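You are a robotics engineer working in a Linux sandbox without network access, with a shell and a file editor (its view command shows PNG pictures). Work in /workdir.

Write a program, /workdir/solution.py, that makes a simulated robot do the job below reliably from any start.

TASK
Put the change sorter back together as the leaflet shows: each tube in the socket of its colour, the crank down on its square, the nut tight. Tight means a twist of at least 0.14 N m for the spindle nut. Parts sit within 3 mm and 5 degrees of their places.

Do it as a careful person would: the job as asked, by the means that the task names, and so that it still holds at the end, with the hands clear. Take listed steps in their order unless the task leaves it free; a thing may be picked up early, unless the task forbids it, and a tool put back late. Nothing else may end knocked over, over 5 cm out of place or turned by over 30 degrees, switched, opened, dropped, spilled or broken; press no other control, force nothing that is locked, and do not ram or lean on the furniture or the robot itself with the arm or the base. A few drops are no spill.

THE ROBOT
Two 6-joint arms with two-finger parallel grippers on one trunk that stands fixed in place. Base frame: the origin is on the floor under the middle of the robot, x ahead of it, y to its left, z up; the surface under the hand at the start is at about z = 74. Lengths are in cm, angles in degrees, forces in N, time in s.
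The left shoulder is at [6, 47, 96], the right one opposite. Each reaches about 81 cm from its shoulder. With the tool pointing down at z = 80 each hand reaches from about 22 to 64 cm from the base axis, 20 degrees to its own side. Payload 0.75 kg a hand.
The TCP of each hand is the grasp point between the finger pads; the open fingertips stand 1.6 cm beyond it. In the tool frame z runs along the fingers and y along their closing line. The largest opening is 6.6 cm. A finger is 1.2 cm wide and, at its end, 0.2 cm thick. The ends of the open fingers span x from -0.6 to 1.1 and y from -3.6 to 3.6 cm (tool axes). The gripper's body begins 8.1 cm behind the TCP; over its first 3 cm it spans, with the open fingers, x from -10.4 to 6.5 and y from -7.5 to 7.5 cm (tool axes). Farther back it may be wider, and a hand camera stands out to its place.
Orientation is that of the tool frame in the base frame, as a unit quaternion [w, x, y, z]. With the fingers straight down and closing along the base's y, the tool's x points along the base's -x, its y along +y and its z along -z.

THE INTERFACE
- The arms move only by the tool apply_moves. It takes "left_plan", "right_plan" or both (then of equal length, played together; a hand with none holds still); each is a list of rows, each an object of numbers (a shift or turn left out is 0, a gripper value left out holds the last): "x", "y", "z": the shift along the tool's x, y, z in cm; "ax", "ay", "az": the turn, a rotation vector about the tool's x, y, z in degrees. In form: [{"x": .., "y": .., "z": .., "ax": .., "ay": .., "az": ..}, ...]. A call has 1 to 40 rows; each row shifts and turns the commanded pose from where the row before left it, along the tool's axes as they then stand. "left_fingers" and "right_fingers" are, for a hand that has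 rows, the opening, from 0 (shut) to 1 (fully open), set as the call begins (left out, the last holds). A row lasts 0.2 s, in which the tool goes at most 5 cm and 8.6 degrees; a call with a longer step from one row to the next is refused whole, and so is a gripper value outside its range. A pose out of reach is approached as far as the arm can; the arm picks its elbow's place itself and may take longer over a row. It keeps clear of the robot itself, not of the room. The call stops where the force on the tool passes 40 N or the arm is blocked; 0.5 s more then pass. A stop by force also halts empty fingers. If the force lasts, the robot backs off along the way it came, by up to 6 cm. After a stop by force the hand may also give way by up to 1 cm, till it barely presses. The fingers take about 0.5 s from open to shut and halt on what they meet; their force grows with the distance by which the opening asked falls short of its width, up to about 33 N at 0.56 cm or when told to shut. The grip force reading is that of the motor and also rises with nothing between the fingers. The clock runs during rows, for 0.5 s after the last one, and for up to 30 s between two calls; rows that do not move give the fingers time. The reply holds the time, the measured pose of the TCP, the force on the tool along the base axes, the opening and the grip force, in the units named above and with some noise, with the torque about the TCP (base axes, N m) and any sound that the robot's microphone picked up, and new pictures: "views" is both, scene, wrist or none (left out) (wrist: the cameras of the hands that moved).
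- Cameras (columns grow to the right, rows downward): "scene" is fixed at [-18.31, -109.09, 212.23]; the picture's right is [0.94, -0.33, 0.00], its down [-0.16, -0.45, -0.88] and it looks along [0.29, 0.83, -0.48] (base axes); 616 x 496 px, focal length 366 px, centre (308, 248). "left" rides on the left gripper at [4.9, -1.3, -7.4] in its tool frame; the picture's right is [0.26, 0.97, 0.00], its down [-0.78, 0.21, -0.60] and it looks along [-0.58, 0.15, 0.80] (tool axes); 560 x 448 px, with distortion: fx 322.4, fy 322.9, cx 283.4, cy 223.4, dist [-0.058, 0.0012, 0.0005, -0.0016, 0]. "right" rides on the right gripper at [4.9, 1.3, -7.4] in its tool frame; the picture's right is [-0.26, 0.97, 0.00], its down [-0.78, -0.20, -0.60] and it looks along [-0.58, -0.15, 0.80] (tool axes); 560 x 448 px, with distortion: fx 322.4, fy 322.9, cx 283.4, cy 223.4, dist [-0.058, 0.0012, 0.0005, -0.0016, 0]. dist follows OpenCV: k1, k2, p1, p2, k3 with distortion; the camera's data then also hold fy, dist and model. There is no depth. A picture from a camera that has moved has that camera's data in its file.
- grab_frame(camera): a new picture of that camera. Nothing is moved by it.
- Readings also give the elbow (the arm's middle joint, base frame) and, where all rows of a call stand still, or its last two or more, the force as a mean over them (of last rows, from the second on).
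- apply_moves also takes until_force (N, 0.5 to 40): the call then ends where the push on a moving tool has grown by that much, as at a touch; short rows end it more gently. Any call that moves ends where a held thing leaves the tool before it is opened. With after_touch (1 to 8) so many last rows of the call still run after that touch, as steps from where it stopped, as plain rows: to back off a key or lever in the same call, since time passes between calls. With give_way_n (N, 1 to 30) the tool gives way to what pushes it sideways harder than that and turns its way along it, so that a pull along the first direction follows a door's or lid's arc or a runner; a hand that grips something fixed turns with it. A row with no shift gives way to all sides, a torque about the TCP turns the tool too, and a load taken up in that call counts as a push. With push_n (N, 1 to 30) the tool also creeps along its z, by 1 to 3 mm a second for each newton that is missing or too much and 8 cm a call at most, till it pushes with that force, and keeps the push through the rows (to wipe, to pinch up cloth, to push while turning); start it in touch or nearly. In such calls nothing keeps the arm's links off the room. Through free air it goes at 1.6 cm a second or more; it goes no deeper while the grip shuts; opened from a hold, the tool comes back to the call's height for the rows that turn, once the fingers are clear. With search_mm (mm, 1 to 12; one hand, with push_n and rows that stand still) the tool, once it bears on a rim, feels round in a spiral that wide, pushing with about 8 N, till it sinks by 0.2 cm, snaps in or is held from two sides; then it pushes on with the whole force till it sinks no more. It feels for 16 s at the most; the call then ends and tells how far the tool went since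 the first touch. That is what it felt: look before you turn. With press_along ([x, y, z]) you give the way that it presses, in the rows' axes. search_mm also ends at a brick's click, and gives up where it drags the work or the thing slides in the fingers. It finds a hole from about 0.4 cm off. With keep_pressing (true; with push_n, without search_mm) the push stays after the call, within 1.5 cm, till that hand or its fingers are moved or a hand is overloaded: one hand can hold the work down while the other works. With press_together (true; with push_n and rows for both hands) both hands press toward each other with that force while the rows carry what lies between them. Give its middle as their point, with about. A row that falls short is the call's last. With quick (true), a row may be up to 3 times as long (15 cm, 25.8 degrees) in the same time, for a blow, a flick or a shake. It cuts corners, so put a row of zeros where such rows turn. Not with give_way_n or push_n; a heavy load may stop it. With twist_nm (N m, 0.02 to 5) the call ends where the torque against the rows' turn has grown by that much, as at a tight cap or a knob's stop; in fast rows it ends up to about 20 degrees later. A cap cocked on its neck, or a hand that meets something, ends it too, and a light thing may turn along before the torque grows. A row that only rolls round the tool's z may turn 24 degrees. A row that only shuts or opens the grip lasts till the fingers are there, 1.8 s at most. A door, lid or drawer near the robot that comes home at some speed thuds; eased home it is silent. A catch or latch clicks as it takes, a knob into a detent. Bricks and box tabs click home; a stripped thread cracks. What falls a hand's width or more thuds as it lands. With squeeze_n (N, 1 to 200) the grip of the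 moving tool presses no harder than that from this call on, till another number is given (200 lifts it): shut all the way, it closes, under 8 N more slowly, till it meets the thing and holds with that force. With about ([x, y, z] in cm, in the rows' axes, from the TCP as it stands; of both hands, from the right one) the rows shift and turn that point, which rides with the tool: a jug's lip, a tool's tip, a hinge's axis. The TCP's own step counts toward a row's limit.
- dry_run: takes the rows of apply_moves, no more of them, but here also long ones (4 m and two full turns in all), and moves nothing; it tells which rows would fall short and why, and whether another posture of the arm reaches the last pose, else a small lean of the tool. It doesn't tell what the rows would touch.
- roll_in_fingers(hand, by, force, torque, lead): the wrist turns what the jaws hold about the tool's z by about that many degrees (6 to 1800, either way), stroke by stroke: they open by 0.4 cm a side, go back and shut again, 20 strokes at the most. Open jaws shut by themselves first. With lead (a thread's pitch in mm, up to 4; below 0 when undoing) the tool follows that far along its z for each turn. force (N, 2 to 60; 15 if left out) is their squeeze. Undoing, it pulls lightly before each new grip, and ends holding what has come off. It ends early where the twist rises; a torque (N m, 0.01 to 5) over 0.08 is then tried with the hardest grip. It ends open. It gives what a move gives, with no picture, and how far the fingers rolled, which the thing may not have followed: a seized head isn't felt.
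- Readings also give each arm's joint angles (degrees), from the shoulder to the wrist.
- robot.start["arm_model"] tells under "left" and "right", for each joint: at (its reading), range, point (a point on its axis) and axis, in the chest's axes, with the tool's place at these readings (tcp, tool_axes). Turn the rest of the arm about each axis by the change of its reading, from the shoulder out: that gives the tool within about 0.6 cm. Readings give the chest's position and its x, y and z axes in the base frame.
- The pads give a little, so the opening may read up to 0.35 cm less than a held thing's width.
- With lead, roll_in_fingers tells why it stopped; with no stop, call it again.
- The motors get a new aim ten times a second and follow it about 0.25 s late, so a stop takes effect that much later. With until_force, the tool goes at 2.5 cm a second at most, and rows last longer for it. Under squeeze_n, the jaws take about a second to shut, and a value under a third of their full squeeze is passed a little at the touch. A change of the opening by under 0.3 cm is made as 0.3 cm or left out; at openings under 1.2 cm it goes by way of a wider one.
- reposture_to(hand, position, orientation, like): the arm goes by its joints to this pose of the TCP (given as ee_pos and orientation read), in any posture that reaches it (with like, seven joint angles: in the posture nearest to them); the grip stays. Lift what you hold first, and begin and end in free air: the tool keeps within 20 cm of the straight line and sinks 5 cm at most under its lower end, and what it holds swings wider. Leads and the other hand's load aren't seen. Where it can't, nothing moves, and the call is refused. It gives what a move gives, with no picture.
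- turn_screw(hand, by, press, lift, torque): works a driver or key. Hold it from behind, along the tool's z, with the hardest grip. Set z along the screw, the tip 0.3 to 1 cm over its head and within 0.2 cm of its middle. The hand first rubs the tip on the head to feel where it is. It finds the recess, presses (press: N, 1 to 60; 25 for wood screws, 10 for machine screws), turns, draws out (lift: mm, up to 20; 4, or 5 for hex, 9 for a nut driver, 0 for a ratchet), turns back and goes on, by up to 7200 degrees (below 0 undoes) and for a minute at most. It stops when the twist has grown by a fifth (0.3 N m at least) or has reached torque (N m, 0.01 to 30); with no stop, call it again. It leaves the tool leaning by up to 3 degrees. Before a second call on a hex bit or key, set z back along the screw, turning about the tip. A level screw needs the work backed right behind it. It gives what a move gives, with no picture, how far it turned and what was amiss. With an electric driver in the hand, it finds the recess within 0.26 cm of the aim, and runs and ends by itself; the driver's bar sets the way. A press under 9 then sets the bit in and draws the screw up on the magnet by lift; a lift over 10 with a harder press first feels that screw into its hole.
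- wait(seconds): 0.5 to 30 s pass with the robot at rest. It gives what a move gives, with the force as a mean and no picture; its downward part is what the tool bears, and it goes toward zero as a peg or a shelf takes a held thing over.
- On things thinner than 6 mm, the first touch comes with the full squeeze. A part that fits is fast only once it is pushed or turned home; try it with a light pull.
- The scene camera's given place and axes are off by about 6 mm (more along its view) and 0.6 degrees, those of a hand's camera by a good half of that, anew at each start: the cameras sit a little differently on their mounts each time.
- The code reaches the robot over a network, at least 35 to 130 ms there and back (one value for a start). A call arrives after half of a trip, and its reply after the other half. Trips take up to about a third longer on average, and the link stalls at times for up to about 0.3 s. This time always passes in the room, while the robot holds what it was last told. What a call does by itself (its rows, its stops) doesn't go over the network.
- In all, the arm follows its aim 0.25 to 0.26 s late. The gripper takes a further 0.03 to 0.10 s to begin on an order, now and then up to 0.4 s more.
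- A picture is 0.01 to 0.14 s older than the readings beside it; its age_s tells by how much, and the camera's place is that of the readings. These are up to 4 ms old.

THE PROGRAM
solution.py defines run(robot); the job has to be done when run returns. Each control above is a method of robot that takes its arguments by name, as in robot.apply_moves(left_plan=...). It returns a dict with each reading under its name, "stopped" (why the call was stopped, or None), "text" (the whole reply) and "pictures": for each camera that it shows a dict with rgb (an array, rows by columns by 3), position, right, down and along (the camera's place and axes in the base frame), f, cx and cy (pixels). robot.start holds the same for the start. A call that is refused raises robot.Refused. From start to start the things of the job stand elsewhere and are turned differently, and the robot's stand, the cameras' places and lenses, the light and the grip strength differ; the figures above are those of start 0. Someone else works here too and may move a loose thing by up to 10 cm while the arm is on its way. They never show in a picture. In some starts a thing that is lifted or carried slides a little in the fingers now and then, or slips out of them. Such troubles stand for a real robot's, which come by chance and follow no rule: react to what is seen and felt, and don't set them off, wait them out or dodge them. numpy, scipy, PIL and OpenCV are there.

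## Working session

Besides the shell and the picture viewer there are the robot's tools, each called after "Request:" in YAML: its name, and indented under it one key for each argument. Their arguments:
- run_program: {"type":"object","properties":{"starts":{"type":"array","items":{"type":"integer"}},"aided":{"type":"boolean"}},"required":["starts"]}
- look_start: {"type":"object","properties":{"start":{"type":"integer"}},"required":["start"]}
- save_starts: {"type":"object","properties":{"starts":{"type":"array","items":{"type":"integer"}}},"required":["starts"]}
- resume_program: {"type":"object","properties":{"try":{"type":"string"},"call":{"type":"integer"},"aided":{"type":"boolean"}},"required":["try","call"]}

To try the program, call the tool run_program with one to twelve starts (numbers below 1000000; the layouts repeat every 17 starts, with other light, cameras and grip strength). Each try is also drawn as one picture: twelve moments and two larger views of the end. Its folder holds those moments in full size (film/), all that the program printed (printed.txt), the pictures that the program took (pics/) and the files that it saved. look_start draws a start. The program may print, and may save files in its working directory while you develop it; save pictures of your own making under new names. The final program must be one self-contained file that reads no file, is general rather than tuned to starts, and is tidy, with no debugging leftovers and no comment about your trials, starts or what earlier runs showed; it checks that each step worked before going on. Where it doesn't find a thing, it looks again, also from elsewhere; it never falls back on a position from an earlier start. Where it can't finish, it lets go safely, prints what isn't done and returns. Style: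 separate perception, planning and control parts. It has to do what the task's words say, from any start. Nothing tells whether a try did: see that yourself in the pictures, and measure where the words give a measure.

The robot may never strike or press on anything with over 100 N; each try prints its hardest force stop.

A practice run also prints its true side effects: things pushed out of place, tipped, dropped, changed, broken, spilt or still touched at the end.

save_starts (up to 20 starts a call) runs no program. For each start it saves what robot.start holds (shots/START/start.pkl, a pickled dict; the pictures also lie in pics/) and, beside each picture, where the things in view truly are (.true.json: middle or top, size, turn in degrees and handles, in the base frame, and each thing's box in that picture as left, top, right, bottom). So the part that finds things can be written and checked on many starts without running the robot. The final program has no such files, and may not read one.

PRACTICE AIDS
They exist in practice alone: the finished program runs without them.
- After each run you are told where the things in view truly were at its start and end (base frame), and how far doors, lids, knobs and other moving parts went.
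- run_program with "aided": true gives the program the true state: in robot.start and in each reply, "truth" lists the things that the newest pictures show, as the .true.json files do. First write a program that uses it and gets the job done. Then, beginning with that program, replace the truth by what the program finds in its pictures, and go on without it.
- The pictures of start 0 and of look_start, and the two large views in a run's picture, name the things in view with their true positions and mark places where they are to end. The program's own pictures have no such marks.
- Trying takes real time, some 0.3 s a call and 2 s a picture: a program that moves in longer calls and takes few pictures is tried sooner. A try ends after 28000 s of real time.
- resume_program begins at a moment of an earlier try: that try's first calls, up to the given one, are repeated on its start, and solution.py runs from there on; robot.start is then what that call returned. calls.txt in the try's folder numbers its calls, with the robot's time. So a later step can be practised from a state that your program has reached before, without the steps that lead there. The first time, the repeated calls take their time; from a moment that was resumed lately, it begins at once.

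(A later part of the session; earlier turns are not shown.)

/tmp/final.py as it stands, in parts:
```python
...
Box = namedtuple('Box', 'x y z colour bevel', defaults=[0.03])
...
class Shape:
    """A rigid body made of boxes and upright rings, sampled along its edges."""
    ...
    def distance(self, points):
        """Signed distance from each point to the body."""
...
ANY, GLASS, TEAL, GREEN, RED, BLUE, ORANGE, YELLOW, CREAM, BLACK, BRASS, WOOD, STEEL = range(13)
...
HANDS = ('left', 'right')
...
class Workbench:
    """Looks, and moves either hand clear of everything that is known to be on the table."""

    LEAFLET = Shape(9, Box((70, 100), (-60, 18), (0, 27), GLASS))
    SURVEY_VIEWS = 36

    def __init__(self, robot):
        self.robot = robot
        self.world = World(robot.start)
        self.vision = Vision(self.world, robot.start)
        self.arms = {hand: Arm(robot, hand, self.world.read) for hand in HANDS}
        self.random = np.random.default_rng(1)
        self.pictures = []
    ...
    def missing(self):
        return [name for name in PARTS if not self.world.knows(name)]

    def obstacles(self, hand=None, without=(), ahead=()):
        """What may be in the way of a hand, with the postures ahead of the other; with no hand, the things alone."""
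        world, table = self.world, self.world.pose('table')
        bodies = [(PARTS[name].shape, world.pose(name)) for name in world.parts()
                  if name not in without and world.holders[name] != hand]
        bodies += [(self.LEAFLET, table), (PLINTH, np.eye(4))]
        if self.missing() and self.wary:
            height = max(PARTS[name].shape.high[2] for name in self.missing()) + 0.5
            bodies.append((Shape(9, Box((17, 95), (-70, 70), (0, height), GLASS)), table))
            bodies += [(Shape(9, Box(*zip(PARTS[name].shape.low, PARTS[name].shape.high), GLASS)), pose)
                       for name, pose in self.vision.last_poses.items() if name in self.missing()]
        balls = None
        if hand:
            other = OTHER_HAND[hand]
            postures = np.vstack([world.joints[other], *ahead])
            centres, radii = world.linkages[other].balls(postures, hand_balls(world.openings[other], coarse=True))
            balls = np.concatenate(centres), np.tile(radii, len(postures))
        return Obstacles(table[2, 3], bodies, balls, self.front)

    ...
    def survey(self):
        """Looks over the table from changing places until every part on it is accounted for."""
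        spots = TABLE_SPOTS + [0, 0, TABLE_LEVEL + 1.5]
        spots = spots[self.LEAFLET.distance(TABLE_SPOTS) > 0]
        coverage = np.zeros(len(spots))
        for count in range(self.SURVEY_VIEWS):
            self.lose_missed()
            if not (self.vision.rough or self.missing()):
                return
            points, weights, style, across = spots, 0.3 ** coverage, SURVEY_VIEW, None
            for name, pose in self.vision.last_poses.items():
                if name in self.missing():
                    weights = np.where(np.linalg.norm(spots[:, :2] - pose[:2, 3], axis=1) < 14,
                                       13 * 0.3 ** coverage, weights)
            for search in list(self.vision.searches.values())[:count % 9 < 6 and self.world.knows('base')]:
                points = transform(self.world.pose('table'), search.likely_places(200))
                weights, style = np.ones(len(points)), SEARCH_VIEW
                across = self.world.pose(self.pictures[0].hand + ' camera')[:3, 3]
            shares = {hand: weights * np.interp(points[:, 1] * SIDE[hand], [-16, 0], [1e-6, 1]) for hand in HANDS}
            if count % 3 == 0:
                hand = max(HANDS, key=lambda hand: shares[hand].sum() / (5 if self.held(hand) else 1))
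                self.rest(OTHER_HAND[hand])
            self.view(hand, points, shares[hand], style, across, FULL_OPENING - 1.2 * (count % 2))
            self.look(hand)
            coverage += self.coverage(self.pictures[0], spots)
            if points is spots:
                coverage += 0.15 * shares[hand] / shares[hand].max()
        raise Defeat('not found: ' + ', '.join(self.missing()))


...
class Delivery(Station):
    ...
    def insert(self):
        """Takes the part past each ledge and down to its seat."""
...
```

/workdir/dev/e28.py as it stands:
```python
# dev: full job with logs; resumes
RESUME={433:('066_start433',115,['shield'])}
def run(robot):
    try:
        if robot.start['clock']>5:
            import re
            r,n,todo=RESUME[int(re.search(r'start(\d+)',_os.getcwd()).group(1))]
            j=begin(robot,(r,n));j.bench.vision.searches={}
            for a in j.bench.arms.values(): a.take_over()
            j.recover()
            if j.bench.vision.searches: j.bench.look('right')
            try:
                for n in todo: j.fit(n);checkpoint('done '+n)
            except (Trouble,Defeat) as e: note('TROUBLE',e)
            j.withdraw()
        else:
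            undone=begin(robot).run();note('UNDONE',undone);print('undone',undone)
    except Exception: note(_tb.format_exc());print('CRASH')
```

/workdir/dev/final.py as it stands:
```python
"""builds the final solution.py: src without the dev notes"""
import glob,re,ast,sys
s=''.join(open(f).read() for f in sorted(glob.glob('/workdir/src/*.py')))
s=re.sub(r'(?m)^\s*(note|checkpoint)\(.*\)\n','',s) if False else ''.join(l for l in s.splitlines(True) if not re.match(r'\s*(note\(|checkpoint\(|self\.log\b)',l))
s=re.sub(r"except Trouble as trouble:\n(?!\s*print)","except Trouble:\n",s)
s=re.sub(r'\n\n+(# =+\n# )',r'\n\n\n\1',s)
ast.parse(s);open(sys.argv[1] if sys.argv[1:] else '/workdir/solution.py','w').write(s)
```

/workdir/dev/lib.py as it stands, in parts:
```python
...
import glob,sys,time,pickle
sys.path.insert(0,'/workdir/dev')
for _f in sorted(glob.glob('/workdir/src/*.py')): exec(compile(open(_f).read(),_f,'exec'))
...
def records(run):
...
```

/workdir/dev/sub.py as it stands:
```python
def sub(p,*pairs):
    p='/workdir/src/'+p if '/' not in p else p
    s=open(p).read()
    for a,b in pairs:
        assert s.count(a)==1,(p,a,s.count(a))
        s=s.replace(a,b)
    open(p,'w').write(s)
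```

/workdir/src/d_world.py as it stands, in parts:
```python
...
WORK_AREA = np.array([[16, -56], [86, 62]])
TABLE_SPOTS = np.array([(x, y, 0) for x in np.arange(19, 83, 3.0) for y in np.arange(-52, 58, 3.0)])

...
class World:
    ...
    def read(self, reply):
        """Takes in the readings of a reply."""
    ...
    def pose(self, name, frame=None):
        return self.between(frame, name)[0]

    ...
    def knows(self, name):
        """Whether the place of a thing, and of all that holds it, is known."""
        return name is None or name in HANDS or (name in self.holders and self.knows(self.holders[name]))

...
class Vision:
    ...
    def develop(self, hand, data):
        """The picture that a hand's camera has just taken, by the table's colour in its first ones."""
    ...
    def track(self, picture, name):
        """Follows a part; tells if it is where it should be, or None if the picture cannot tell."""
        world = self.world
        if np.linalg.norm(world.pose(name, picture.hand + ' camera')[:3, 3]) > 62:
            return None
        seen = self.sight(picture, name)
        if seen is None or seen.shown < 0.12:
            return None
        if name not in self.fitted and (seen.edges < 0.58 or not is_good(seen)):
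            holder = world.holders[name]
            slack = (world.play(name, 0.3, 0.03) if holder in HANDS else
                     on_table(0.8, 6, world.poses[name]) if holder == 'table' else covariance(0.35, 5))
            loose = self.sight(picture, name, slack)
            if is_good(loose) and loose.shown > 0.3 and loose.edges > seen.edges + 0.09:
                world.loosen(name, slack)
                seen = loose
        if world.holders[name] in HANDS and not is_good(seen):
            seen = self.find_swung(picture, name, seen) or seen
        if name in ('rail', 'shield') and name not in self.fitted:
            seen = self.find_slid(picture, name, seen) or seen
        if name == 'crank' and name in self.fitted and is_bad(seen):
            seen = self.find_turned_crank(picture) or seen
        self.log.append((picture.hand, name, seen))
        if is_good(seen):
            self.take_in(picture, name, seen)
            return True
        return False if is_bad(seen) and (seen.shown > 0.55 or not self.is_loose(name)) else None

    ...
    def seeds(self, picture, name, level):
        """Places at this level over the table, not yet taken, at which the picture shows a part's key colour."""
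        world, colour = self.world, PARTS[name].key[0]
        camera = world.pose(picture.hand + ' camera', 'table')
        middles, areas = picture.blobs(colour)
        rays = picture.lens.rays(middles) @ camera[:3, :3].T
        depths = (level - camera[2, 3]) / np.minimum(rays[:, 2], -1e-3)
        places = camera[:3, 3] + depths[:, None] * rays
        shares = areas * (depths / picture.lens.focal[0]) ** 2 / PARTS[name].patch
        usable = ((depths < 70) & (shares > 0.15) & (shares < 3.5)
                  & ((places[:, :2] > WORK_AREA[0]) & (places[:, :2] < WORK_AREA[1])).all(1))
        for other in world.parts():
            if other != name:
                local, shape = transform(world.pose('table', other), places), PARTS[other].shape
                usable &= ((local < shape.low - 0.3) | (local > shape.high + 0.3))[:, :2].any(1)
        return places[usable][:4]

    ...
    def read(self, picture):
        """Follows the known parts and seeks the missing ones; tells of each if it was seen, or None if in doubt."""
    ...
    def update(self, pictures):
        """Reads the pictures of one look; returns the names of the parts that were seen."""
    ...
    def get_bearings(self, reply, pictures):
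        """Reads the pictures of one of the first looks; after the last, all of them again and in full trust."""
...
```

```bash
cd /workdir; cat > /tmp/ed.py <<'E'
import sys;sys.path.insert(0,'/workdir/dev')
from sub import sub
sub('g_workbench.py',
("    LEAFLET = Shape(9, Box((70, 100), (-60, 18), (0, 27), GLASS))\n",""),
("bodies += [(self.LEAFLET, table)","bodies += [(LEAFLET, table)"),
("spots[self.LEAFLET.distance","spots[LEAFLET.distance"))
sub('d_world.py',
("TABLE_SPOTS = np.array(","LEAFLET = Shape(9, Box((70, 100), (-60, 18), (0, 27), GLASS))      # the room at the back that it may take up\nTABLE_SPOTS = np.array("),
("""                  & ((places[:, :2] > WORK_AREA[0]) & (places[:, :2] < WORK_AREA[1])).all(1))
""","""                  & ((places[:, :2] > WORK_AREA[0]) & (places[:, :2] < WORK_AREA[1])).all(1)
                  & (LEAFLET.distance(places + [0, 0, 5]) > -3))        # it has pictures of the parts
"""),
("""        if name in ('rail', 'shield') and name not in self.fitted:
""","""        if name not in self.fitted and (name == 'rail' or (name == 'shield' and world.holders[name] != 'base')):
"""))
E
python3 /tmp/ed.py; cat > dev/t429.py <<'E'
from lib import *
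R=records('066_start429')
class Rb: start=R[0][2]
b=Workbench(Rb)
for x in R[1:]:
    if x[0]=='note': continue
    b.world.read(x[2])
    if x[0]=='apply_moves' and x[2].get('pictures'):
        pics=[b.vision.develop(h,x[2]['pictures'][h]) for h in HANDS if h in x[2]['pictures']]
        seen=b.vision.get_bearings(x[2],pics) if b.vision.rough else b.vision.update(pics)
        print(b.missing(), b.world.knows('crank') and b.world.pose('crank')[:3,3])
        if not b.vision.rough: break
E
cd dev; python3 t429.py; cd ..; sed -i "s/^RESUME=.*/RESUME={}/" dev/e28.py; sh dev/mk.sh dev/e28.py; python3 dev/final.py /tmp/f.py; awk 'length>120' /tmp/f.py
```

```text
['rail', 'stand', 'shield', 'crank'] False
['crank'] False
['crank'] False
['crank'] False
[] [ 31.97 -24.92  73.87]
[] [ 31.77 -24.99  73.92]
[] [ 31.32 -25.1   73.95]
```

Request:
run_program:
  starts: [443,444,445,446,447,448,449,450,451,452,453,454]

```text
start 443: the program ran to its end; ended at 1539 s after 612 calls; force stops 0; side effects: none; picture: runs/070_start443/film.png
truly, at the start (base frame, cm): change sorter base middle [54.0, -0.4, 83.5], turned -6.0 degrees; dime tube middle [38.5, 35.0, 77.7], turned 16.0 degrees; penny tube middle [46.9, 41.6, 77.7], turned 174.0 degrees; nickel tube middle [51.2, 19.9, 77.7], turned -97.0 degrees; quarter tube middle [33.8, 2.6, 77.7], turned -138.0 degrees; front shield middle [69.4, 20.8, 78.2], turned -74.0 degrees; coin rail middle [36.2, 16.2, 74.8], turned -180.0 degrees; hopper bowl middle [52.9, -22.4, 75.9], turned -163.0 degrees; pocket disc middle [51.7, -44.9, 76.7], turned 21.0 degrees; hand crank middle [32.3, -17.6, 75.6], turned -24.0 degrees; spindle nut middle [41.3, -15.3, 74.7], turned 109.0 degrees
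truly, at the end (base frame, cm): change sorter base middle [54.0, -0.3, 83.5], turned -6.0 degrees; dime tube middle [47.9, -4.9, 79.7], turned 10.0 degrees; penny tube middle [51.4, -5.4, 79.7], turned 63.0 degrees; front shield middle [53.1, -8.1, 79.8], turned -6.0 degrees; coin rail middle [53.3, -6.5, 84.6], turned -6.0 degrees; hopper bowl middle [54.1, 0.9, 87.7], turned -7.0 degrees; pocket disc middle [54.1, 1.3, 89.0], turned -35.0 degrees; hand crank middle [53.7, 0.7, 92.5], turned -127.0 degrees; spindle nut middle [54.2, 1.4, 92.5], turned 151.0 degrees
undone []

start 444: the program ran to its end; ended at 1088 s after 445 calls; force stops 0; side effects: none; picture: runs/070_start444/film.png
truly, at the start (base frame, cm): change sorter base middle [40.4, -5.1, 83.5], turned -173.0 degrees; dime tube middle [30.9, 28.4, 77.7], turned -133.0 degrees; penny tube middle [48.9, 8.5, 77.7], turned 119.0 degrees; nickel tube middle [21.4, 16.9, 77.7], turned -89.0 degrees; quarter tube middle [37.5, 10.4, 77.7], turned -168.0 degrees; front shield middle [53.0, 22.7, 78.2], turned -108.0 degrees; coin rail middle [40.3, 32.5, 74.8], turned 92.0 degrees; hopper bowl middle [49.4, -24.8, 75.9], turned -86.0 degrees; pocket disc middle [33.8, -40.5, 76.7], turned -114.0 degrees; hand crank middle [26.9, -22.4, 75.6], turned -13.0 degrees; spindle nut middle [58.4, -40.4, 74.7], turned -163.0 degrees; shield stand middle [53.1, 22.7, 75.1], turned -108.0 degrees
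truly, at the end (base frame, cm): change sorter base middle [40.4, -5.1, 83.5], turned -173.0 degrees; dime tube middle [45.3, 0.7, 79.7], turned 19.0 degrees; penny tube middle [41.7, 0.4, 79.7], turned 97.0 degrees; nickel tube middle [38.1, -0.1, 79.7], turned -39.0 degrees; quarter tube middle [34.3, -0.5, 79.7], turned -103.0 degrees; front shield middle [39.4, 2.7, 79.8], turned -173.0 degrees; coin rail middle [39.6, 1.0, 84.6], turned -173.0 degrees; hopper bowl middle [40.5, -6.4, 87.7], turned -173.0 degrees; pocket disc middle [40.6, -6.8, 89.0], turned 144.0 degrees; hand crank middle [40.1, -7.4, 92.5], turned -128.0 degrees; spindle nut middle [40.6, -6.8, 92.5], turned -44.0 degrees
While fitting the shield: the shield does not go in.
undone []

start 445: the program ran to its end; ended at 1241 s after 498 calls; force stops 0; side effects: none; picture: runs/070_start445/film.png
truly, at the start (base frame, cm): change sorter base middle [52.5, 6.2, 83.5], turned -96.0 degrees; dime tube middle [39.3, 18.9, 77.7], turned 33.0 degrees; penny tube middle [34.3, 28.5, 77.7], turned 148.0 degrees; nickel tube middle [29.4, 38.4, 77.7], turned -18.0 degrees; quarter tube middle [32.7, 4.0, 77.7], turned -27.0 degrees; front shield middle [58.9, 29.8, 78.2], turned -99.0 degrees; coin rail middle [47.0, 34.2, 74.8], turned 89.0 degrees; hopper bowl middle [49.1, -18.2, 75.9], turned -143.0 degrees; pocket disc middle [55.4, -35.3, 76.7], turned 17.0 degrees; hand crank middle [30.8, 16.1, 75.6], turned 111.0 degrees; spindle nut middle [35.9, -22.6, 74.7], turned -17.0 degrees
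truly, at the end (base frame, cm): change sorter base middle [52.5, 6.2, 83.5], turned -96.0 degrees; dime tube middle [47.8, 12.3, 79.7], turned -78.0 degrees; penny tube middle [47.4, 8.8, 79.7], turned 67.0 degrees; nickel tube middle [47.1, 5.1, 79.7], turned -160.0 degrees; quarter tube middle [46.6, 1.1, 79.7], turned -14.0 degrees; front shield middle [44.6, 6.9, 79.8], turned -96.0 degrees; coin rail middle [46.4, 6.9, 84.6], turned -96.0 degrees; hopper bowl middle [53.8, 6.0, 87.7], turned -95.0 degrees; pocket disc middle [54.2, 6.1, 89.0], turned -18.0 degrees; hand crank middle [55.0, 5.8, 92.5], turned -20.0 degrees; spindle nut middle [54.2, 6.1, 92.5], turned -68.0 degrees
While fitting the bowl: the bowl jams.
While fitting the bowl: the bowl jams.
undone []

start 446: the program ran to its end; ended at 1063 s after 439 calls; force stops 0; side effects: none; picture: runs/070_start446/film.png
truly, at the start (base frame, cm): change sorter base middle [46.5, 0.8, 83.5], turned -173.0 degrees; dime tube middle [36.4, 36.2, 77.7], turned -144.0 degrees; penny tube middle [30.2, -2.9, 77.7], turned -97.0 degrees; nickel tube middle [36.2, 30.6, 77.7], turned 151.0 degrees; quarter tube middle [34.2, 15.2, 77.7], turned 10.0 degrees; front shield middle [58.6, 29.2, 78.2], turned -61.0 degrees; coin rail middle [43.7, 26.0, 74.8], turned 80.0 degrees; hopper bowl middle [51.8, -23.5, 75.9], turned -51.0 degrees; pocket disc middle [46.2, -43.9, 76.7], turned 15.0 degrees; hand crank middle [32.0, -25.3, 75.6], turned -116.0 degrees; spindle nut middle [57.2, -40.7, 74.7], turned -107.0 degrees; shield stand middle [58.7, 29.3, 75.1], turned -61.0 degrees
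truly, at the end (base frame, cm): change sorter base middle [46.5, 0.8, 83.5], turned -173.0 degrees; dime tube middle [51.4, 6.8, 79.7], turned -14.0 degrees; penny tube middle [47.8, 6.3, 79.7], turned -121.0 degrees; nickel tube middle [44.2, 5.8, 79.7], turned 172.0 degrees; quarter tube middle [40.3, 5.4, 79.7], turned 121.0 degrees; front shield middle [45.6, 8.7, 79.8], turned 7.0 degrees; coin rail middle [45.8, 6.8, 84.6], turned -173.0 degrees; hopper bowl middle [46.7, -0.6, 87.7], turned -173.0 degrees; pocket disc middle [46.8, -0.9, 89.0], turned -36.0 degrees; hand crank middle [47.3, -0.2, 92.5], turned 54.0 degrees; spindle nut middle [46.8, -0.9, 92.5], turned 62.0 degrees
undone []

start 447: the program ran to its end; ended at 1414 s after 641 calls; force stops 0; side effects: none; picture: runs/070_start447/film.png
truly, at the start (base frame, cm): change sorter base middle [46.8, -5.0, 83.5], turned -90.0 degrees; dime tube middle [42.0, 7.7, 77.7], turned -76.0 degrees; penny tube middle [33.1, -6.9, 77.7], turned 59.0 degrees; nickel tube middle [29.7, 0.4, 77.7], turned 13.0 degrees; quarter tube middle [44.9, 42.2, 77.7], turned -72.0 degrees; front shield middle [46.3, 19.0, 78.2], turned -110.0 degrees; coin rail middle [35.5, 16.7, 74.8], turned -83.0 degrees; hopper bowl middle [56.9, -27.2, 75.9], turned 56.0 degrees; pocket disc middle [59.3, -46.1, 76.7], turned 177.0 degrees; hand crank middle [31.3, -21.5, 75.6], turned 55.0 degrees; spindle nut middle [42.0, -31.4, 74.7], turned -11.0 degrees; shield stand middle [46.4, 19.0, 75.1], turned -110.0 degrees
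truly, at the end (base frame, cm): change sorter base middle [46.8, -5.0, 83.5], turned -90.0 degrees; dime tube middle [41.6, 0.5, 79.7], turned -90.0 degrees; penny tube middle [41.5, -3.1, 79.7], turned 45.0 degrees; nickel tube middle [41.5, -6.6, 79.7], turned 89.0 degrees; quarter tube middle [41.5, -10.6, 79.7], turned 136.0 degrees; front shield middle [38.9, -4.9, 79.8], turned -90.0 degrees; coin rail middle [40.6, -5.0, 84.6], turned -90.0 degrees; hopper bowl middle [48.0, -5.0, 87.7], turned -91.0 degrees; pocket disc middle [48.4, -5.0, 89.0], turned -120.0 degrees; hand crank middle [47.9, -5.8, 92.5], turned -120.0 degrees; spindle nut middle [48.5, -5.0, 92.5], turned 166.0 degrees
While fitting the bowl: the bowl jams.
While fitting the bowl: the bowl does not go in.
While fitting the bowl: the bowl does not go in.
undone []

start 448: the program ran to its end; ended at 1418 s after 632 calls; force stops 0; side effects: none; picture: runs/070_start448/film.png
truly, at the start (base frame, cm): change sorter base middle [56.8, 0.0, 83.5], turned -90.0 degrees; dime tube middle [43.4, -10.4, 77.7], turned -178.0 degrees; penny tube middle [49.9, 38.5, 77.7], turned 105.0 degrees; nickel tube middle [79.7, 30.6, 77.7], turned 90.0 degrees; quarter tube middle [44.3, 8.5, 77.7], turned 69.0 degrees; front shield middle [62.0, 24.8, 78.2], turned -102.0 degrees; coin rail middle [46.1, 24.2, 74.8], turned -47.0 degrees; hopper bowl middle [56.9, -21.1, 75.9], turned -86.0 degrees; pocket disc middle [48.0, -39.8, 76.7], turned -18.0 degrees; hand crank middle [42.3, -29.5, 75.6], turned 169.0 degrees; spindle nut middle [39.1, -5.3, 74.7], turned 161.0 degrees
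truly, at the end (base frame, cm): change sorter base middle [56.8, 0.0, 83.5], turned -90.0 degrees; dime tube middle [51.5, 5.6, 79.7], turned 124.0 degrees; penny tube middle [51.5, 2.0, 79.7], turned -180.0 degrees; nickel tube middle [51.6, -1.7, 79.7], turned 101.0 degrees; quarter tube middle [51.5, -5.5, 79.7], turned 95.0 degrees; front shield middle [48.9, 0.0, 79.8], turned -90.0 degrees; coin rail middle [50.6, 0.1, 84.6], turned -90.0 degrees; hopper bowl middle [58.1, 0.0, 87.7], turned -90.0 degrees; pocket disc middle [58.6, 0.1, 89.0], turned -61.0 degrees; hand crank middle [57.9, -0.4, 92.5], turned -148.0 degrees; spindle nut middle [58.5, 0.0, 92.5], turned -133.0 degrees
undone []

start 449: the program ran to its end; ended at 1178 s after 455 calls; force stops 0; side effects: none; picture: runs/070_start449/film.png
truly, at the start (base frame, cm): change sorter base middle [46.0, 2.3, 83.5], turned -86.0 degrees; penny tube middle [51.0, 29.9, 77.7], turned -18.0 degrees; nickel tube middle [32.1, 21.6, 77.7], turned -146.0 degrees; quarter tube middle [50.6, 43.5, 77.7], turned -39.0 degrees; front shield middle [62.1, 26.9, 78.2], turned -64.0 degrees; coin rail middle [42.3, 25.4, 74.8], turned -94.0 degrees; hopper bowl middle [41.8, -20.8, 75.9], turned 121.0 degrees; pocket disc middle [59.7, -34.0, 76.7], turned 85.0 degrees; hand crank middle [36.6, -37.0, 75.6], turned -76.0 degrees; spindle nut middle [28.9, -6.1, 74.7], turned 80.0 degrees; shield stand middle [62.2, 27.0, 75.1], turned -64.0 degrees
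truly, at the end (base frame, cm): change sorter base middle [46.0, 2.3, 83.5], turned -86.0 degrees; dime tube middle [40.3, 7.7, 79.7], turned -25.0 degrees; penny tube middle [40.5, 4.0, 79.7], turned -89.0 degrees; nickel tube middle [40.8, 0.3, 79.7], turned 113.0 degrees; quarter tube middle [41.0, -3.6, 79.7], turned -166.0 degrees; front shield middle [38.1, 1.8, 79.8], turned -86.0 degrees; coin rail middle [39.9, 1.9, 84.6], turned -86.0 degrees; hopper bowl middle [47.2, 2.4, 87.7], turned -87.0 degrees; pocket disc middle [47.7, 2.4, 89.0], turned 65.0 degrees; hand crank middle [48.1, 3.1, 92.5], turned 64.0 degrees
undone []

start 450: the program ran to its end; ended at 1161 s after 493 calls; force stops 0; side effects: none; picture: runs/070_start450/film.png
truly, at the start (base frame, cm): change sorter base middle [56.6, -4.2, 83.5], turned -112.0 degrees; dime tube middle [42.5, 19.1, 77.7], turned -168.0 degrees; penny tube middle [50.3, 36.9, 77.7], turned 16.0 degrees; nickel tube middle [33.2, 23.4, 77.7], turned 123.0 degrees; quarter tube middle [61.1, 25.5, 77.7], turned -97.0 degrees; front shield middle [68.1, 18.1, 78.2], turned -95.0 degrees; coin rail middle [36.6, 1.6, 74.8], turned -72.0 degrees; hopper bowl middle [58.9, -37.9, 75.9], turned 150.0 degrees; pocket disc middle [37.9, -35.8, 76.7], turned -169.0 degrees; hand crank middle [34.7, -17.3, 75.6], turned 97.0 degrees; spindle nut middle [40.3, -25.9, 74.7], turned -167.0 degrees; shield stand middle [68.3, 18.1, 75.1], turned -95.0 degrees
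truly, at the end (base frame, cm): change sorter base middle [56.6, -4.4, 83.5], turned -113.0 degrees; dime tube middle [53.9, 2.8, 79.7], turned -39.0 degrees; penny tube middle [52.5, -0.5, 79.7], turned 82.0 degrees; nickel tube middle [51.0, -3.8, 79.7], turned 15.0 degrees; quarter tube middle [49.6, -7.5, 79.7], turned -107.0 degrees; coin rail middle [50.9, -2.0, 84.6], turned -113.0 degrees; hopper bowl middle [57.8, -4.8, 87.7], turned -115.0 degrees; pocket disc middle [58.2, -5.0, 89.0], turned -71.0 degrees; hand crank middle [57.5, -5.3, 92.5], turned -160.0 degrees; spindle nut middle [58.1, -5.1, 92.5], turned -24.0 degrees
undone []

start 451: the program ran to its end; ended at 1189 s after 479 calls; force stops 0; side effects: none; picture: runs/070_start451/film.png
truly, at the start (base frame, cm): change sorter base middle [49.1, 1.9, 83.5], turned -45.0 degrees; dime tube middle [61.8, 18.6, 77.7], turned -48.0 degrees; penny tube middle [30.7, 13.4, 77.7], turned -175.0 degrees; nickel tube middle [28.1, 18.5, 77.7], turned -120.0 degrees; quarter tube middle [28.8, 5.7, 77.7], turned -121.0 degrees; front shield middle [55.1, 28.2, 78.2], turned -90.0 degrees; coin rail middle [42.9, 25.3, 74.8], turned 126.0 degrees; hopper bowl middle [52.7, -21.0, 75.9], turned -103.0 degrees; pocket disc middle [51.5, -46.1, 76.7], turned 33.0 degrees; hand crank middle [39.6, -24.7, 75.6], turned -86.0 degrees; spindle nut middle [50.3, -32.4, 74.7], turned -156.0 degrees; shield stand middle [55.2, 28.2, 75.1], turned -90.0 degrees; leaflet middle [79.4, -18.7, 87.3], turned -100.0 degrees
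truly, at the end (base frame, cm): change sorter base middle [49.0, 1.9, 83.5], turned -46.0 degrees; dime tube middle [41.3, 2.2, 79.7], turned -53.0 degrees; penny tube middle [43.9, -0.4, 79.7], turned 168.0 degrees; nickel tube middle [46.4, -3.1, 79.7], turned 157.0 degrees; quarter tube middle [49.1, -5.9, 79.7], turned 135.0 degrees; front shield middle [43.4, -3.7, 79.8], turned -46.0 degrees; coin rail middle [44.6, -2.4, 84.6], turned -46.0 degrees; hopper bowl middle [49.9, 2.7, 87.7], turned -47.0 degrees; pocket disc middle [50.2, 3.1, 89.0], turned 152.0 degrees; hand crank middle [50.6, 3.9, 92.5], turned 60.0 degrees; spindle nut middle [50.3, 3.1, 92.5], turned -1.0 degrees
undone []

start 452: the program ran to its end; ended at 1384 s after 546 calls; force stops 0; side effects: none; picture: runs/070_start452/film.png
truly, at the start (base frame, cm): change sorter base middle [50.5, -0.3, 83.5], turned -86.0 degrees; dime tube middle [35.7, 6.1, 77.7], turned 157.0 degrees; penny tube middle [40.9, -16.4, 77.7], turned 82.0 degrees; nickel tube middle [37.0, 10.9, 77.7], turned 72.0 degrees; quarter tube middle [35.5, 22.6, 77.7], turned 106.0 degrees; front shield middle [54.2, 21.3, 78.2], turned -84.0 degrees; coin rail middle [44.7, 22.3, 74.8], turned 84.0 degrees; hopper bowl middle [53.0, -21.0, 75.9], turned -76.0 degrees; pocket disc middle [56.4, -36.2, 76.7], turned -63.0 degrees; hand crank middle [39.8, -37.4, 75.6], turned 79.0 degrees; spindle nut middle [33.4, -12.3, 74.7], turned -180.0 degrees; shield stand middle [54.4, 21.3, 75.1], turned -84.0 degrees
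truly, at the end (base frame, cm): change sorter base middle [50.5, -0.3, 83.5], turned -86.0 degrees; dime tube middle [44.8, 4.9, 79.7], turned 130.0 degrees; penny tube middle [45.0, 1.3, 79.7], turned 113.0 degrees; nickel tube middle [45.3, -2.4, 79.7], turned 15.0 degrees; quarter tube middle [45.6, -6.2, 79.7], turned 4.0 degrees; front shield middle [42.6, -0.9, 79.8], turned -86.0 degrees; coin rail middle [44.3, -0.7, 84.6], turned -86.0 degrees; hopper bowl middle [51.7, -0.2, 87.7], turned -86.0 degrees; pocket disc middle [52.1, -0.2, 89.0], turned 44.0 degrees; hand crank middle [51.4, -0.8, 92.5], turned -137.0 degrees; spindle nut middle [52.2, -0.2, 92.5], turned -50.0 degrees
While fitting the disc: the right arm was stopped (stopped in row 5 (right hand): the held thing left the tool; the commanded pose is now the measured one).
undone []

start 453: the program ran to its end; ended at 1295 s after 535 calls; force stops 0; side effects: none; picture: runs/070_start453/film.png
truly, at the start (base frame, cm): change sorter base middle [53.7, 2.8, 83.5], turned -105.0 degrees; dime tube middle [38.2, 28.2, 77.7], turned 53.0 degrees; penny tube middle [36.2, 3.9, 77.7], turned -118.0 degrees; nickel tube middle [40.2, 20.7, 77.7], turned 72.0 degrees; quarter tube middle [43.3, 32.7, 77.7], turned -23.0 degrees; front shield middle [72.1, 24.3, 78.2], turned -110.0 degrees; coin rail middle [50.3, 25.4, 74.8], turned -93.0 degrees; hopper bowl middle [52.0, -24.5, 75.9], turned -8.0 degrees; pocket disc middle [58.2, -42.8, 76.7], turned 4.0 degrees; hand crank middle [36.4, -14.0, 75.6], turned 17.0 degrees; spindle nut middle [48.0, -35.7, 74.7], turned 126.0 degrees
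truly, at the end (base frame, cm): change sorter base middle [53.7, 2.7, 83.5], turned -105.0 degrees; dime tube middle [50.0, 9.5, 79.7], turned -115.0 degrees; penny tube middle [49.1, 6.1, 79.7], turned -89.0 degrees; nickel tube middle [48.2, 2.5, 79.7], turned -38.0 degrees; quarter tube middle [47.2, -1.4, 79.7], turned -156.0 degrees; front shield middle [46.1, 4.7, 79.8], turned -105.0 degrees; coin rail middle [47.7, 4.3, 84.6], turned -105.0 degrees; hopper bowl middle [54.9, 2.3, 87.7], turned -105.0 degrees; pocket disc middle [55.3, 2.3, 89.0], turned -43.0 degrees; hand crank middle [55.8, 2.9, 92.5], turned 49.0 degrees; spindle nut middle [55.3, 2.2, 92.5], turned -79.0 degrees
undone []

start 454: the program ran to its end; ended at 1259 s after 524 calls; force stops 0; side effects: none; picture: runs/070_start454/film.png
truly, at the start (base frame, cm): change sorter base middle [54.9, 11.9, 83.5], turned -112.0 degrees; dime tube middle [33.5, 39.8, 77.7], turned 34.0 degrees; penny tube middle [35.9, 25.6, 77.7], turned -10.0 degrees; nickel tube middle [35.4, 30.7, 77.7], turned -52.0 degrees; quarter tube middle [37.8, 15.4, 77.7], turned -177.0 degrees; front shield middle [66.5, 37.0, 78.2], turned -115.0 degrees; coin rail middle [46.0, 40.0, 74.8], turned -115.0 degrees; hopper bowl middle [51.0, -14.8, 75.9], turned -81.0 degrees; pocket disc middle [50.3, -30.0, 76.7], turned -46.0 degrees; hand crank middle [38.7, -12.4, 75.6], turned 101.0 degrees; spindle nut middle [45.4, -4.5, 74.7], turned -94.0 degrees
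truly, at the end (base frame, cm): change sorter base middle [54.9, 11.9, 83.5], turned -112.0 degrees; dime tube middle [52.1, 19.1, 79.7], turned 70.0 degrees; penny tube middle [50.7, 15.8, 79.7], turned 117.0 degrees; nickel tube middle [49.4, 12.4, 79.7], turned 7.0 degrees; quarter tube middle [47.9, 8.7, 79.7], turned 127.0 degrees; front shield middle [47.5, 14.8, 79.8], turned 68.0 degrees; coin rail middle [49.3, 14.2, 84.6], turned -112.0 degrees; hopper bowl middle [56.1, 11.3, 87.7], turned -111.0 degrees; pocket disc middle [56.5, 11.2, 89.0], turned -129.0 degrees; hand crank middle [55.9, 11.6, 92.5], turned 142.0 degrees
While fitting the bowl: the bowl jams.
undone []
```

```bash
cd /workdir; grep -n "shield" runs/070_start444/log.txt | cut -c1-150; grep -n "bowl" runs/070_start447/log.txt | cut -c1-150; grep -h "swung\|slid\|change hands" runs/070_*/log.txt; cat dev/lastpics.py
```

```text
9: 36  107 slid shield 1.49 (0.47285067873303166, np.float64(0.7247199810912847), np.float32(0.39882812)) (0.5228070175438596, np.float64(0.9029668158
44:106  274 pick shield left 1.85 lean 10 tip 0 base
45:113  289 grip shield 0.33 0.40 [-0.09 0.00 -0.06 | -0.0 -0.2 0.0]
46:115  292 station shield base left 1.31 0.00
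47:120  308 CHECKPOINT hover shield
48:122  313 aimed shield [0.11 -0.16 8.49 | -5.3 -0.1 0.1]
49:124  316 landed shield 0 [0.32 0.12 7.41 | 0.2 -2.7 0.1] -0.36 False
50:127  324 aimed shield [0.10 -0.22 8.22 | -5.2 -0.3 0.6]
51:129  327 landed shield 1 [0.32 0.01 7.41 | 0.2 -2.7 0.8] -0.36 False
52:132  335 aimed shield [0.02 -0.14 8.36 | -4.9 -0.1 -0.0]
53:134  338 landed shield 2 [0.29 0.09 7.44 | 0.3 -2.6 -0.2] -0.33 False
54:137  346 aimed shield [0.11 -0.14 8.33 | -5.1 -0.1 -0.6]
55:139  349 landed shield 3 [0.36 0.12 7.40 | 0.5 -2.9 -0.3] -0.37 False
56:143  357 aimed shield [0.01 -0.12 8.12 | -5.0 0.1 0.6]
57:145  361 landed shield 4 [0.34 0.06 7.43 | 0.2 -2.6 0.8] -0.34 False
58:148  368 aimed shield [0.16 0.17 8.27 | -5.0 -0.2 -0.6]
59:150  372 landed shield 5 [0.42 0.55 7.43 | 0.3 -2.6 -0.6] -0.34 False
60:154  380 aimed shield [-0.22 -0.03 8.34 | -4.8 0.2 -0.0]
61:156  384 landed shield 6 [0.36 -0.03 7.36 | 0.1 -3.3 0.2] -0.41 False
62:159  392 aimed shield [0.15 -0.38 8.24 | -5.1 -0.2 -0.1]
63:161  395 landed shield 7 [0.44 -0.02 7.35 | 0.6 -3.1 -0.2] -0.42 False
64:163  399 trouble in seat the shield does not go in
65:164  402 trouble the shield does not go in
66:166  404 station shield base left 1.22 0.00
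67:170  417 CHECKPOINT hover shield
68:171  420 aimed shield [0.03 0.24 8.35 | 5.3 -0.0 0.2]
69:173  424 landed shield 0 [0.08 -0.13 7.12 | -0.2 0.4 -0.0] -0.65 True
70:175  428 lower shield [0.12 -0.03 4.75 | -0.1 -0.1 0.1]
71:177  432 lower shield [0.14 -0.03 2.53 | -0.0 -0.1 -0.1]
72:178  435 home shield [0.13 -0.08 1.51 | -0.1 -0.2 0.2]
73:181  440 released shield True [-0.00 0.57 -0.05 | 4.6 -0.0 -0.1] True
74:181  440 CHECKPOINT done shield
65:162  398 pick bowl right 1.85 lean 0 tip 0 table
66:170  424 grip bowl 0.27 0.34 [-0.15 -0.00 0.09 | 0.0 -0.0 0.0]
67:172  426 station bowl table right 0.31 0.00
68:176  434 CHECKPOINT hover bowl
69:177  436 home bowl [0.05 0.09 -0.05 | 0.2 0.0 -0.1]
70:180  440 released bowl True [0.04 0.08 -0.00 | 0.0 0.0 -0.2] True
71:180  440 pick bowl right 1.84 lean 25 tip 0 base
72:187  454 grip bowl 0.24 0.34 [0.06 0.00 0.03 | -0.0 0.1 0.0]
73:189  457 station bowl base right 0.87 0.00
74:195  477 CHECKPOINT hover bowl
75:196  478 aimed bowl [0.09 0.08 7.70 | 0.0 0.1 -0.3]
76:198  482 landed bowl 0 [0.09 -0.10 6.20 | -0.8 -0.8 0.1] -1.05 True
77:200  485 lower bowl [0.10 0.50 5.06 | 1.0 0.8 -0.2]
78:202  489 lower bowl [0.14 0.70 4.81 | 1.7 1.3 -0.3]
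79:202  489 trouble in seat the bowl jams
80:203  492 trouble the bowl jams
81:205  494 station bowl base right 0.89 0.00
82:211  510 CHECKPOINT hover bowl
83:212  511 aimed bowl [-0.05 0.09 7.75 | 0.2 0.2 0.2]
84:214  515 landed bowl 0 [0.49 0.16 7.12 | -2.7 -0.6 -0.4] -0.13 False
85:218  521 aimed bowl [0.04 -0.09 7.75 | 0.1 -0.2 -0.3]
86:220  524 landed bowl 1 [-0.04 0.03 7.27 | -0.9 0.1 -0.3] 0.02 False
87:224  530 aimed bowl [-0.01 -0.08 7.63 | 0.1 -0.0 -1.0]
88:226  533 landed bowl 2 [0.19 0.18 7.29 | -0.8 0.2 -1.1] 0.04 False
89:229  537 aimed bowl [-0.25 0.22 7.76 | -0.1 0.1 2.1]
90:231  541 landed bowl 3 [-0.14 0.27 7.35 | -0.5 0.0 2.6] 0.10 False
91:234  545 aimed bowl [0.02 -0.10 7.68 | 0.1 -0.1 -0.0]
92:236  549 landed bowl 4 [0.07 -0.14 7.36 | -0.4 0.2 -0.6] 0.11 False
93:240  554 aimed bowl [0.07 0.08 7.75 | 0.1 -0.1 -1.1]
94:242  558 landed bowl 5 [0.00 0.10 7.37 | 0.2 0.5 -0.9] 0.12 False
95:246  563 aimed bowl [-0.01 0.13 7.87 | 0.1 0.1 2.7]
96:248  567 landed bowl 6 [0.03 0.16 7.38 | 0.0 0.3 2.6] 0.13 False
97:251  571 aimed bowl [-0.16 -0.32 7.78 | -0.2 0.0 1.1]
98:253  574 landed bowl 7 [-0.20 -0.11 7.43 | 0.3 0.2 1.3] 0.18 False
99:255  577 trouble in seat the bowl does not go in
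100:256  579 trouble the bowl does not go in
101:258  580 station bowl base right 0.76 0.00
102:262  587 CHECKPOINT hover bowl
103:264  590 aimed bowl [0.02 0.00 7.86 | -0.1 -0.0 -0.1]
104:266  593 landed bowl 0 [-0.04 0.02 7.50 | -1.6 -0.3 0.1] 0.25 False
105:269  598 aimed bowl [-0.07 0.09 7.75 | 0.1 -0.0 0.5]
106:271  601 landed bowl 1 [-0.15 0.23 7.69 | 1.5 0.9 0.1] 0.44 False
107:274  606 aimed bowl [-0.12 0.02 7.64 | 0.1 -0.0 -0.0]
108:276  609 landed bowl 2 [-0.21 0.16 7.68 | 1.3 1.0 0.1] 0.43 False
109:279  613 aimed bowl [-0.14 -0.14 7.85 | -0.0 0.0 -0.1]
110:281  616 landed bowl 3 [-0.32 0.01 7.58 | 0.7 0.8 -0.1] 0.33 False
111:285  622 aimed bowl [-0.23 -0.01 7.88 | 0.0 0.3 0.1]
112:287  625 landed bowl 4 [-0.12 0.12 7.44 | 1.6 0.5 -0.1] 0.19 False
113:290  629 aimed bowl [-0.32 0.28 7.64 | 0.0 0.0 -2.0]
114:292  633 landed bowl 5 [-0.39 0.43 7.53 | 1.4 0.8 -1.8] 0.28 False
115:295  637 aimed bowl [0.23 0.12 7.70 | 0.1 -0.1 -0.3]
116:297  640 landed bowl 6 [0.11 0.21 7.49 | 0.3 0.8 -0.5] 0.24 False
117:301  646 aimed bowl [-0.04 0.05 7.81 | -0.0 0.0 -0.5]
118:303  649 landed bowl 7 [-0.16 0.19 7.52 | 1.0 0.9 -0.2] 0.27 False
119:305  652 trouble in seat the bowl does not go in
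120:306  654 trouble the bowl does not go in
121:308  655 station bowl table right 0.50 0.00
122:312  663 CHECKPOINT hover bowl
123:313  665 home bowl [-0.25 -0.07 0.48 | 0.1 0.5 0.2]
124:316  670 released bowl True [-0.44 -1.74 -0.00 | -0.0 0.0 -0.0] False
125:316  670 pick bowl right 1.75 lean 20 tip 0 base
126:324  683 grip bowl 0.24 0.34 [0.18 0.00 0.07 | -0.0 0.4 0.0]
127:326  686 station bowl base right 1.02 0.00
128:331  697 CHECKPOINT hover bowl
129:333  700 aimed bowl [-0.09 0.08 7.80 | 0.3 0.3 -0.1]
130:335  704 landed bowl 0 [0.20 -0.03 6.44 | -0.6 -0.7 0.5] -0.81 True
131:337  707 lower bowl [0.08 0.08 4.07 | 0.1 -0.4 -0.2]
132:339  710 lower bowl [0.01 0.04 1.62 | -0.0 0.4 0.1]
133:341  713 aimed bowl [0.04 0.12 1.10 | 0.1 -0.1 2.0]
134:343  717 landed bowl 0 [0.14 -0.05 0.00 | -0.3 0.0 -0.0] -0.69 True
135:344  719 home bowl [0.11 -0.04 0.06 | -0.2 -0.2 0.0]
136:347  723 released bowl True [0.08 -0.05 -0.03 | -0.2 0.3 -1.1] True
137:347  723 CHECKPOINT done bowl
 36  107 slid shield 1.49 (0.47285067873303166, np.float64(0.7247199810912847), np.float32(0.39882812)) (0.5228070175438596, np.float64(0.9029668158140127), np.float32(0.8000837))
  8   19 slid rail -0.08 (0.9836867862969005, np.float64(0.5707058521414282), np.float32(0.92329544)) (0.9738988580750407, np.float64(0.7684755854573552), np.float32(1.0))
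from lib import *
ims=[];lab=[]
for run in sys.argv[1:]:
    fs=sorted(f for f in glob.glob('/workdir/runs/%s/pics/*.png'%run) if 'scene' not in f)
    fs=sorted(fs,key=lambda f:int(os.path.basename(f).split('_')[0]))[-2:]
    for f in fs: ims.append(cv2.imread(f)[:,:,::-1]);lab.append(run[-3:]+' '+os.path.basename(f))
montage(ims,4 if len(ims)>6 else 2,labels=lab,scale=0.85 if len(ims)>6 else 1.2)
```

```bash
cd /workdir; python3 dev/lastpics.py runs/070_start443 runs/070_start449 runs/070_start450 runs/070_start454
```

```text
Traceback (most recent call last):
  File "/workdir/dev/lastpics.py", line 7, in <module>
    montage(ims,4 if len(ims)>6 else 2,labels=lab,scale=0.85 if len(ims)>6 else 1.2)
    ~~~~~~~^^^^^^^^^^^^^^^^^^^^^^^^^^^^^^^^^^^^^^^^^^^^^^^^^^^^^^^^^^^^^^^^^^^^^^^^^
  File "/workdir/dev/lib.py", line 31, in montage
    h=max(i.shape[0] for i in ims);w=max(i.shape[1] for i in ims);out=np.zeros((h*-(-len(ims)//cols),w*cols,3),np.uint8)
ValueError: max() iterable argument is empty
```

View /workdir/v/a.png

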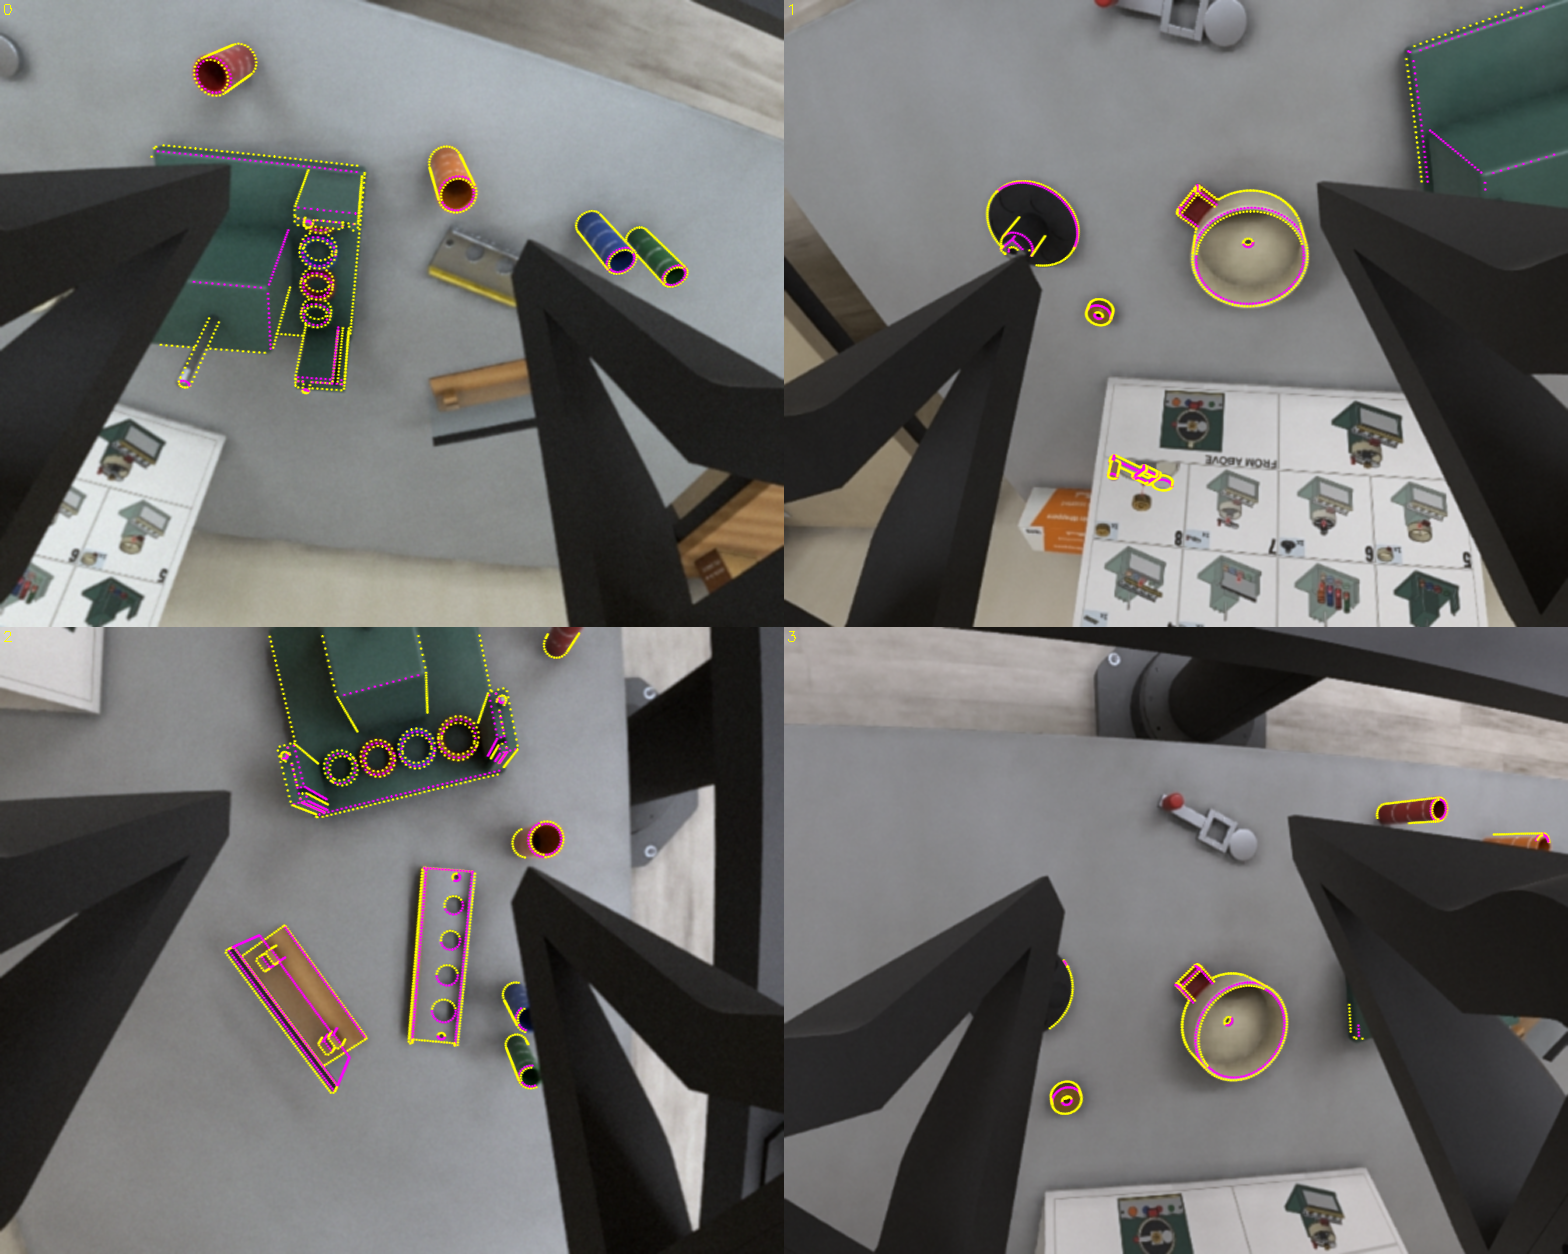

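```bash
cd /workdir; python3 dev/lastpics.py 070_start443 070_start449 070_start450 070_start454
```

```text
(no output)
```

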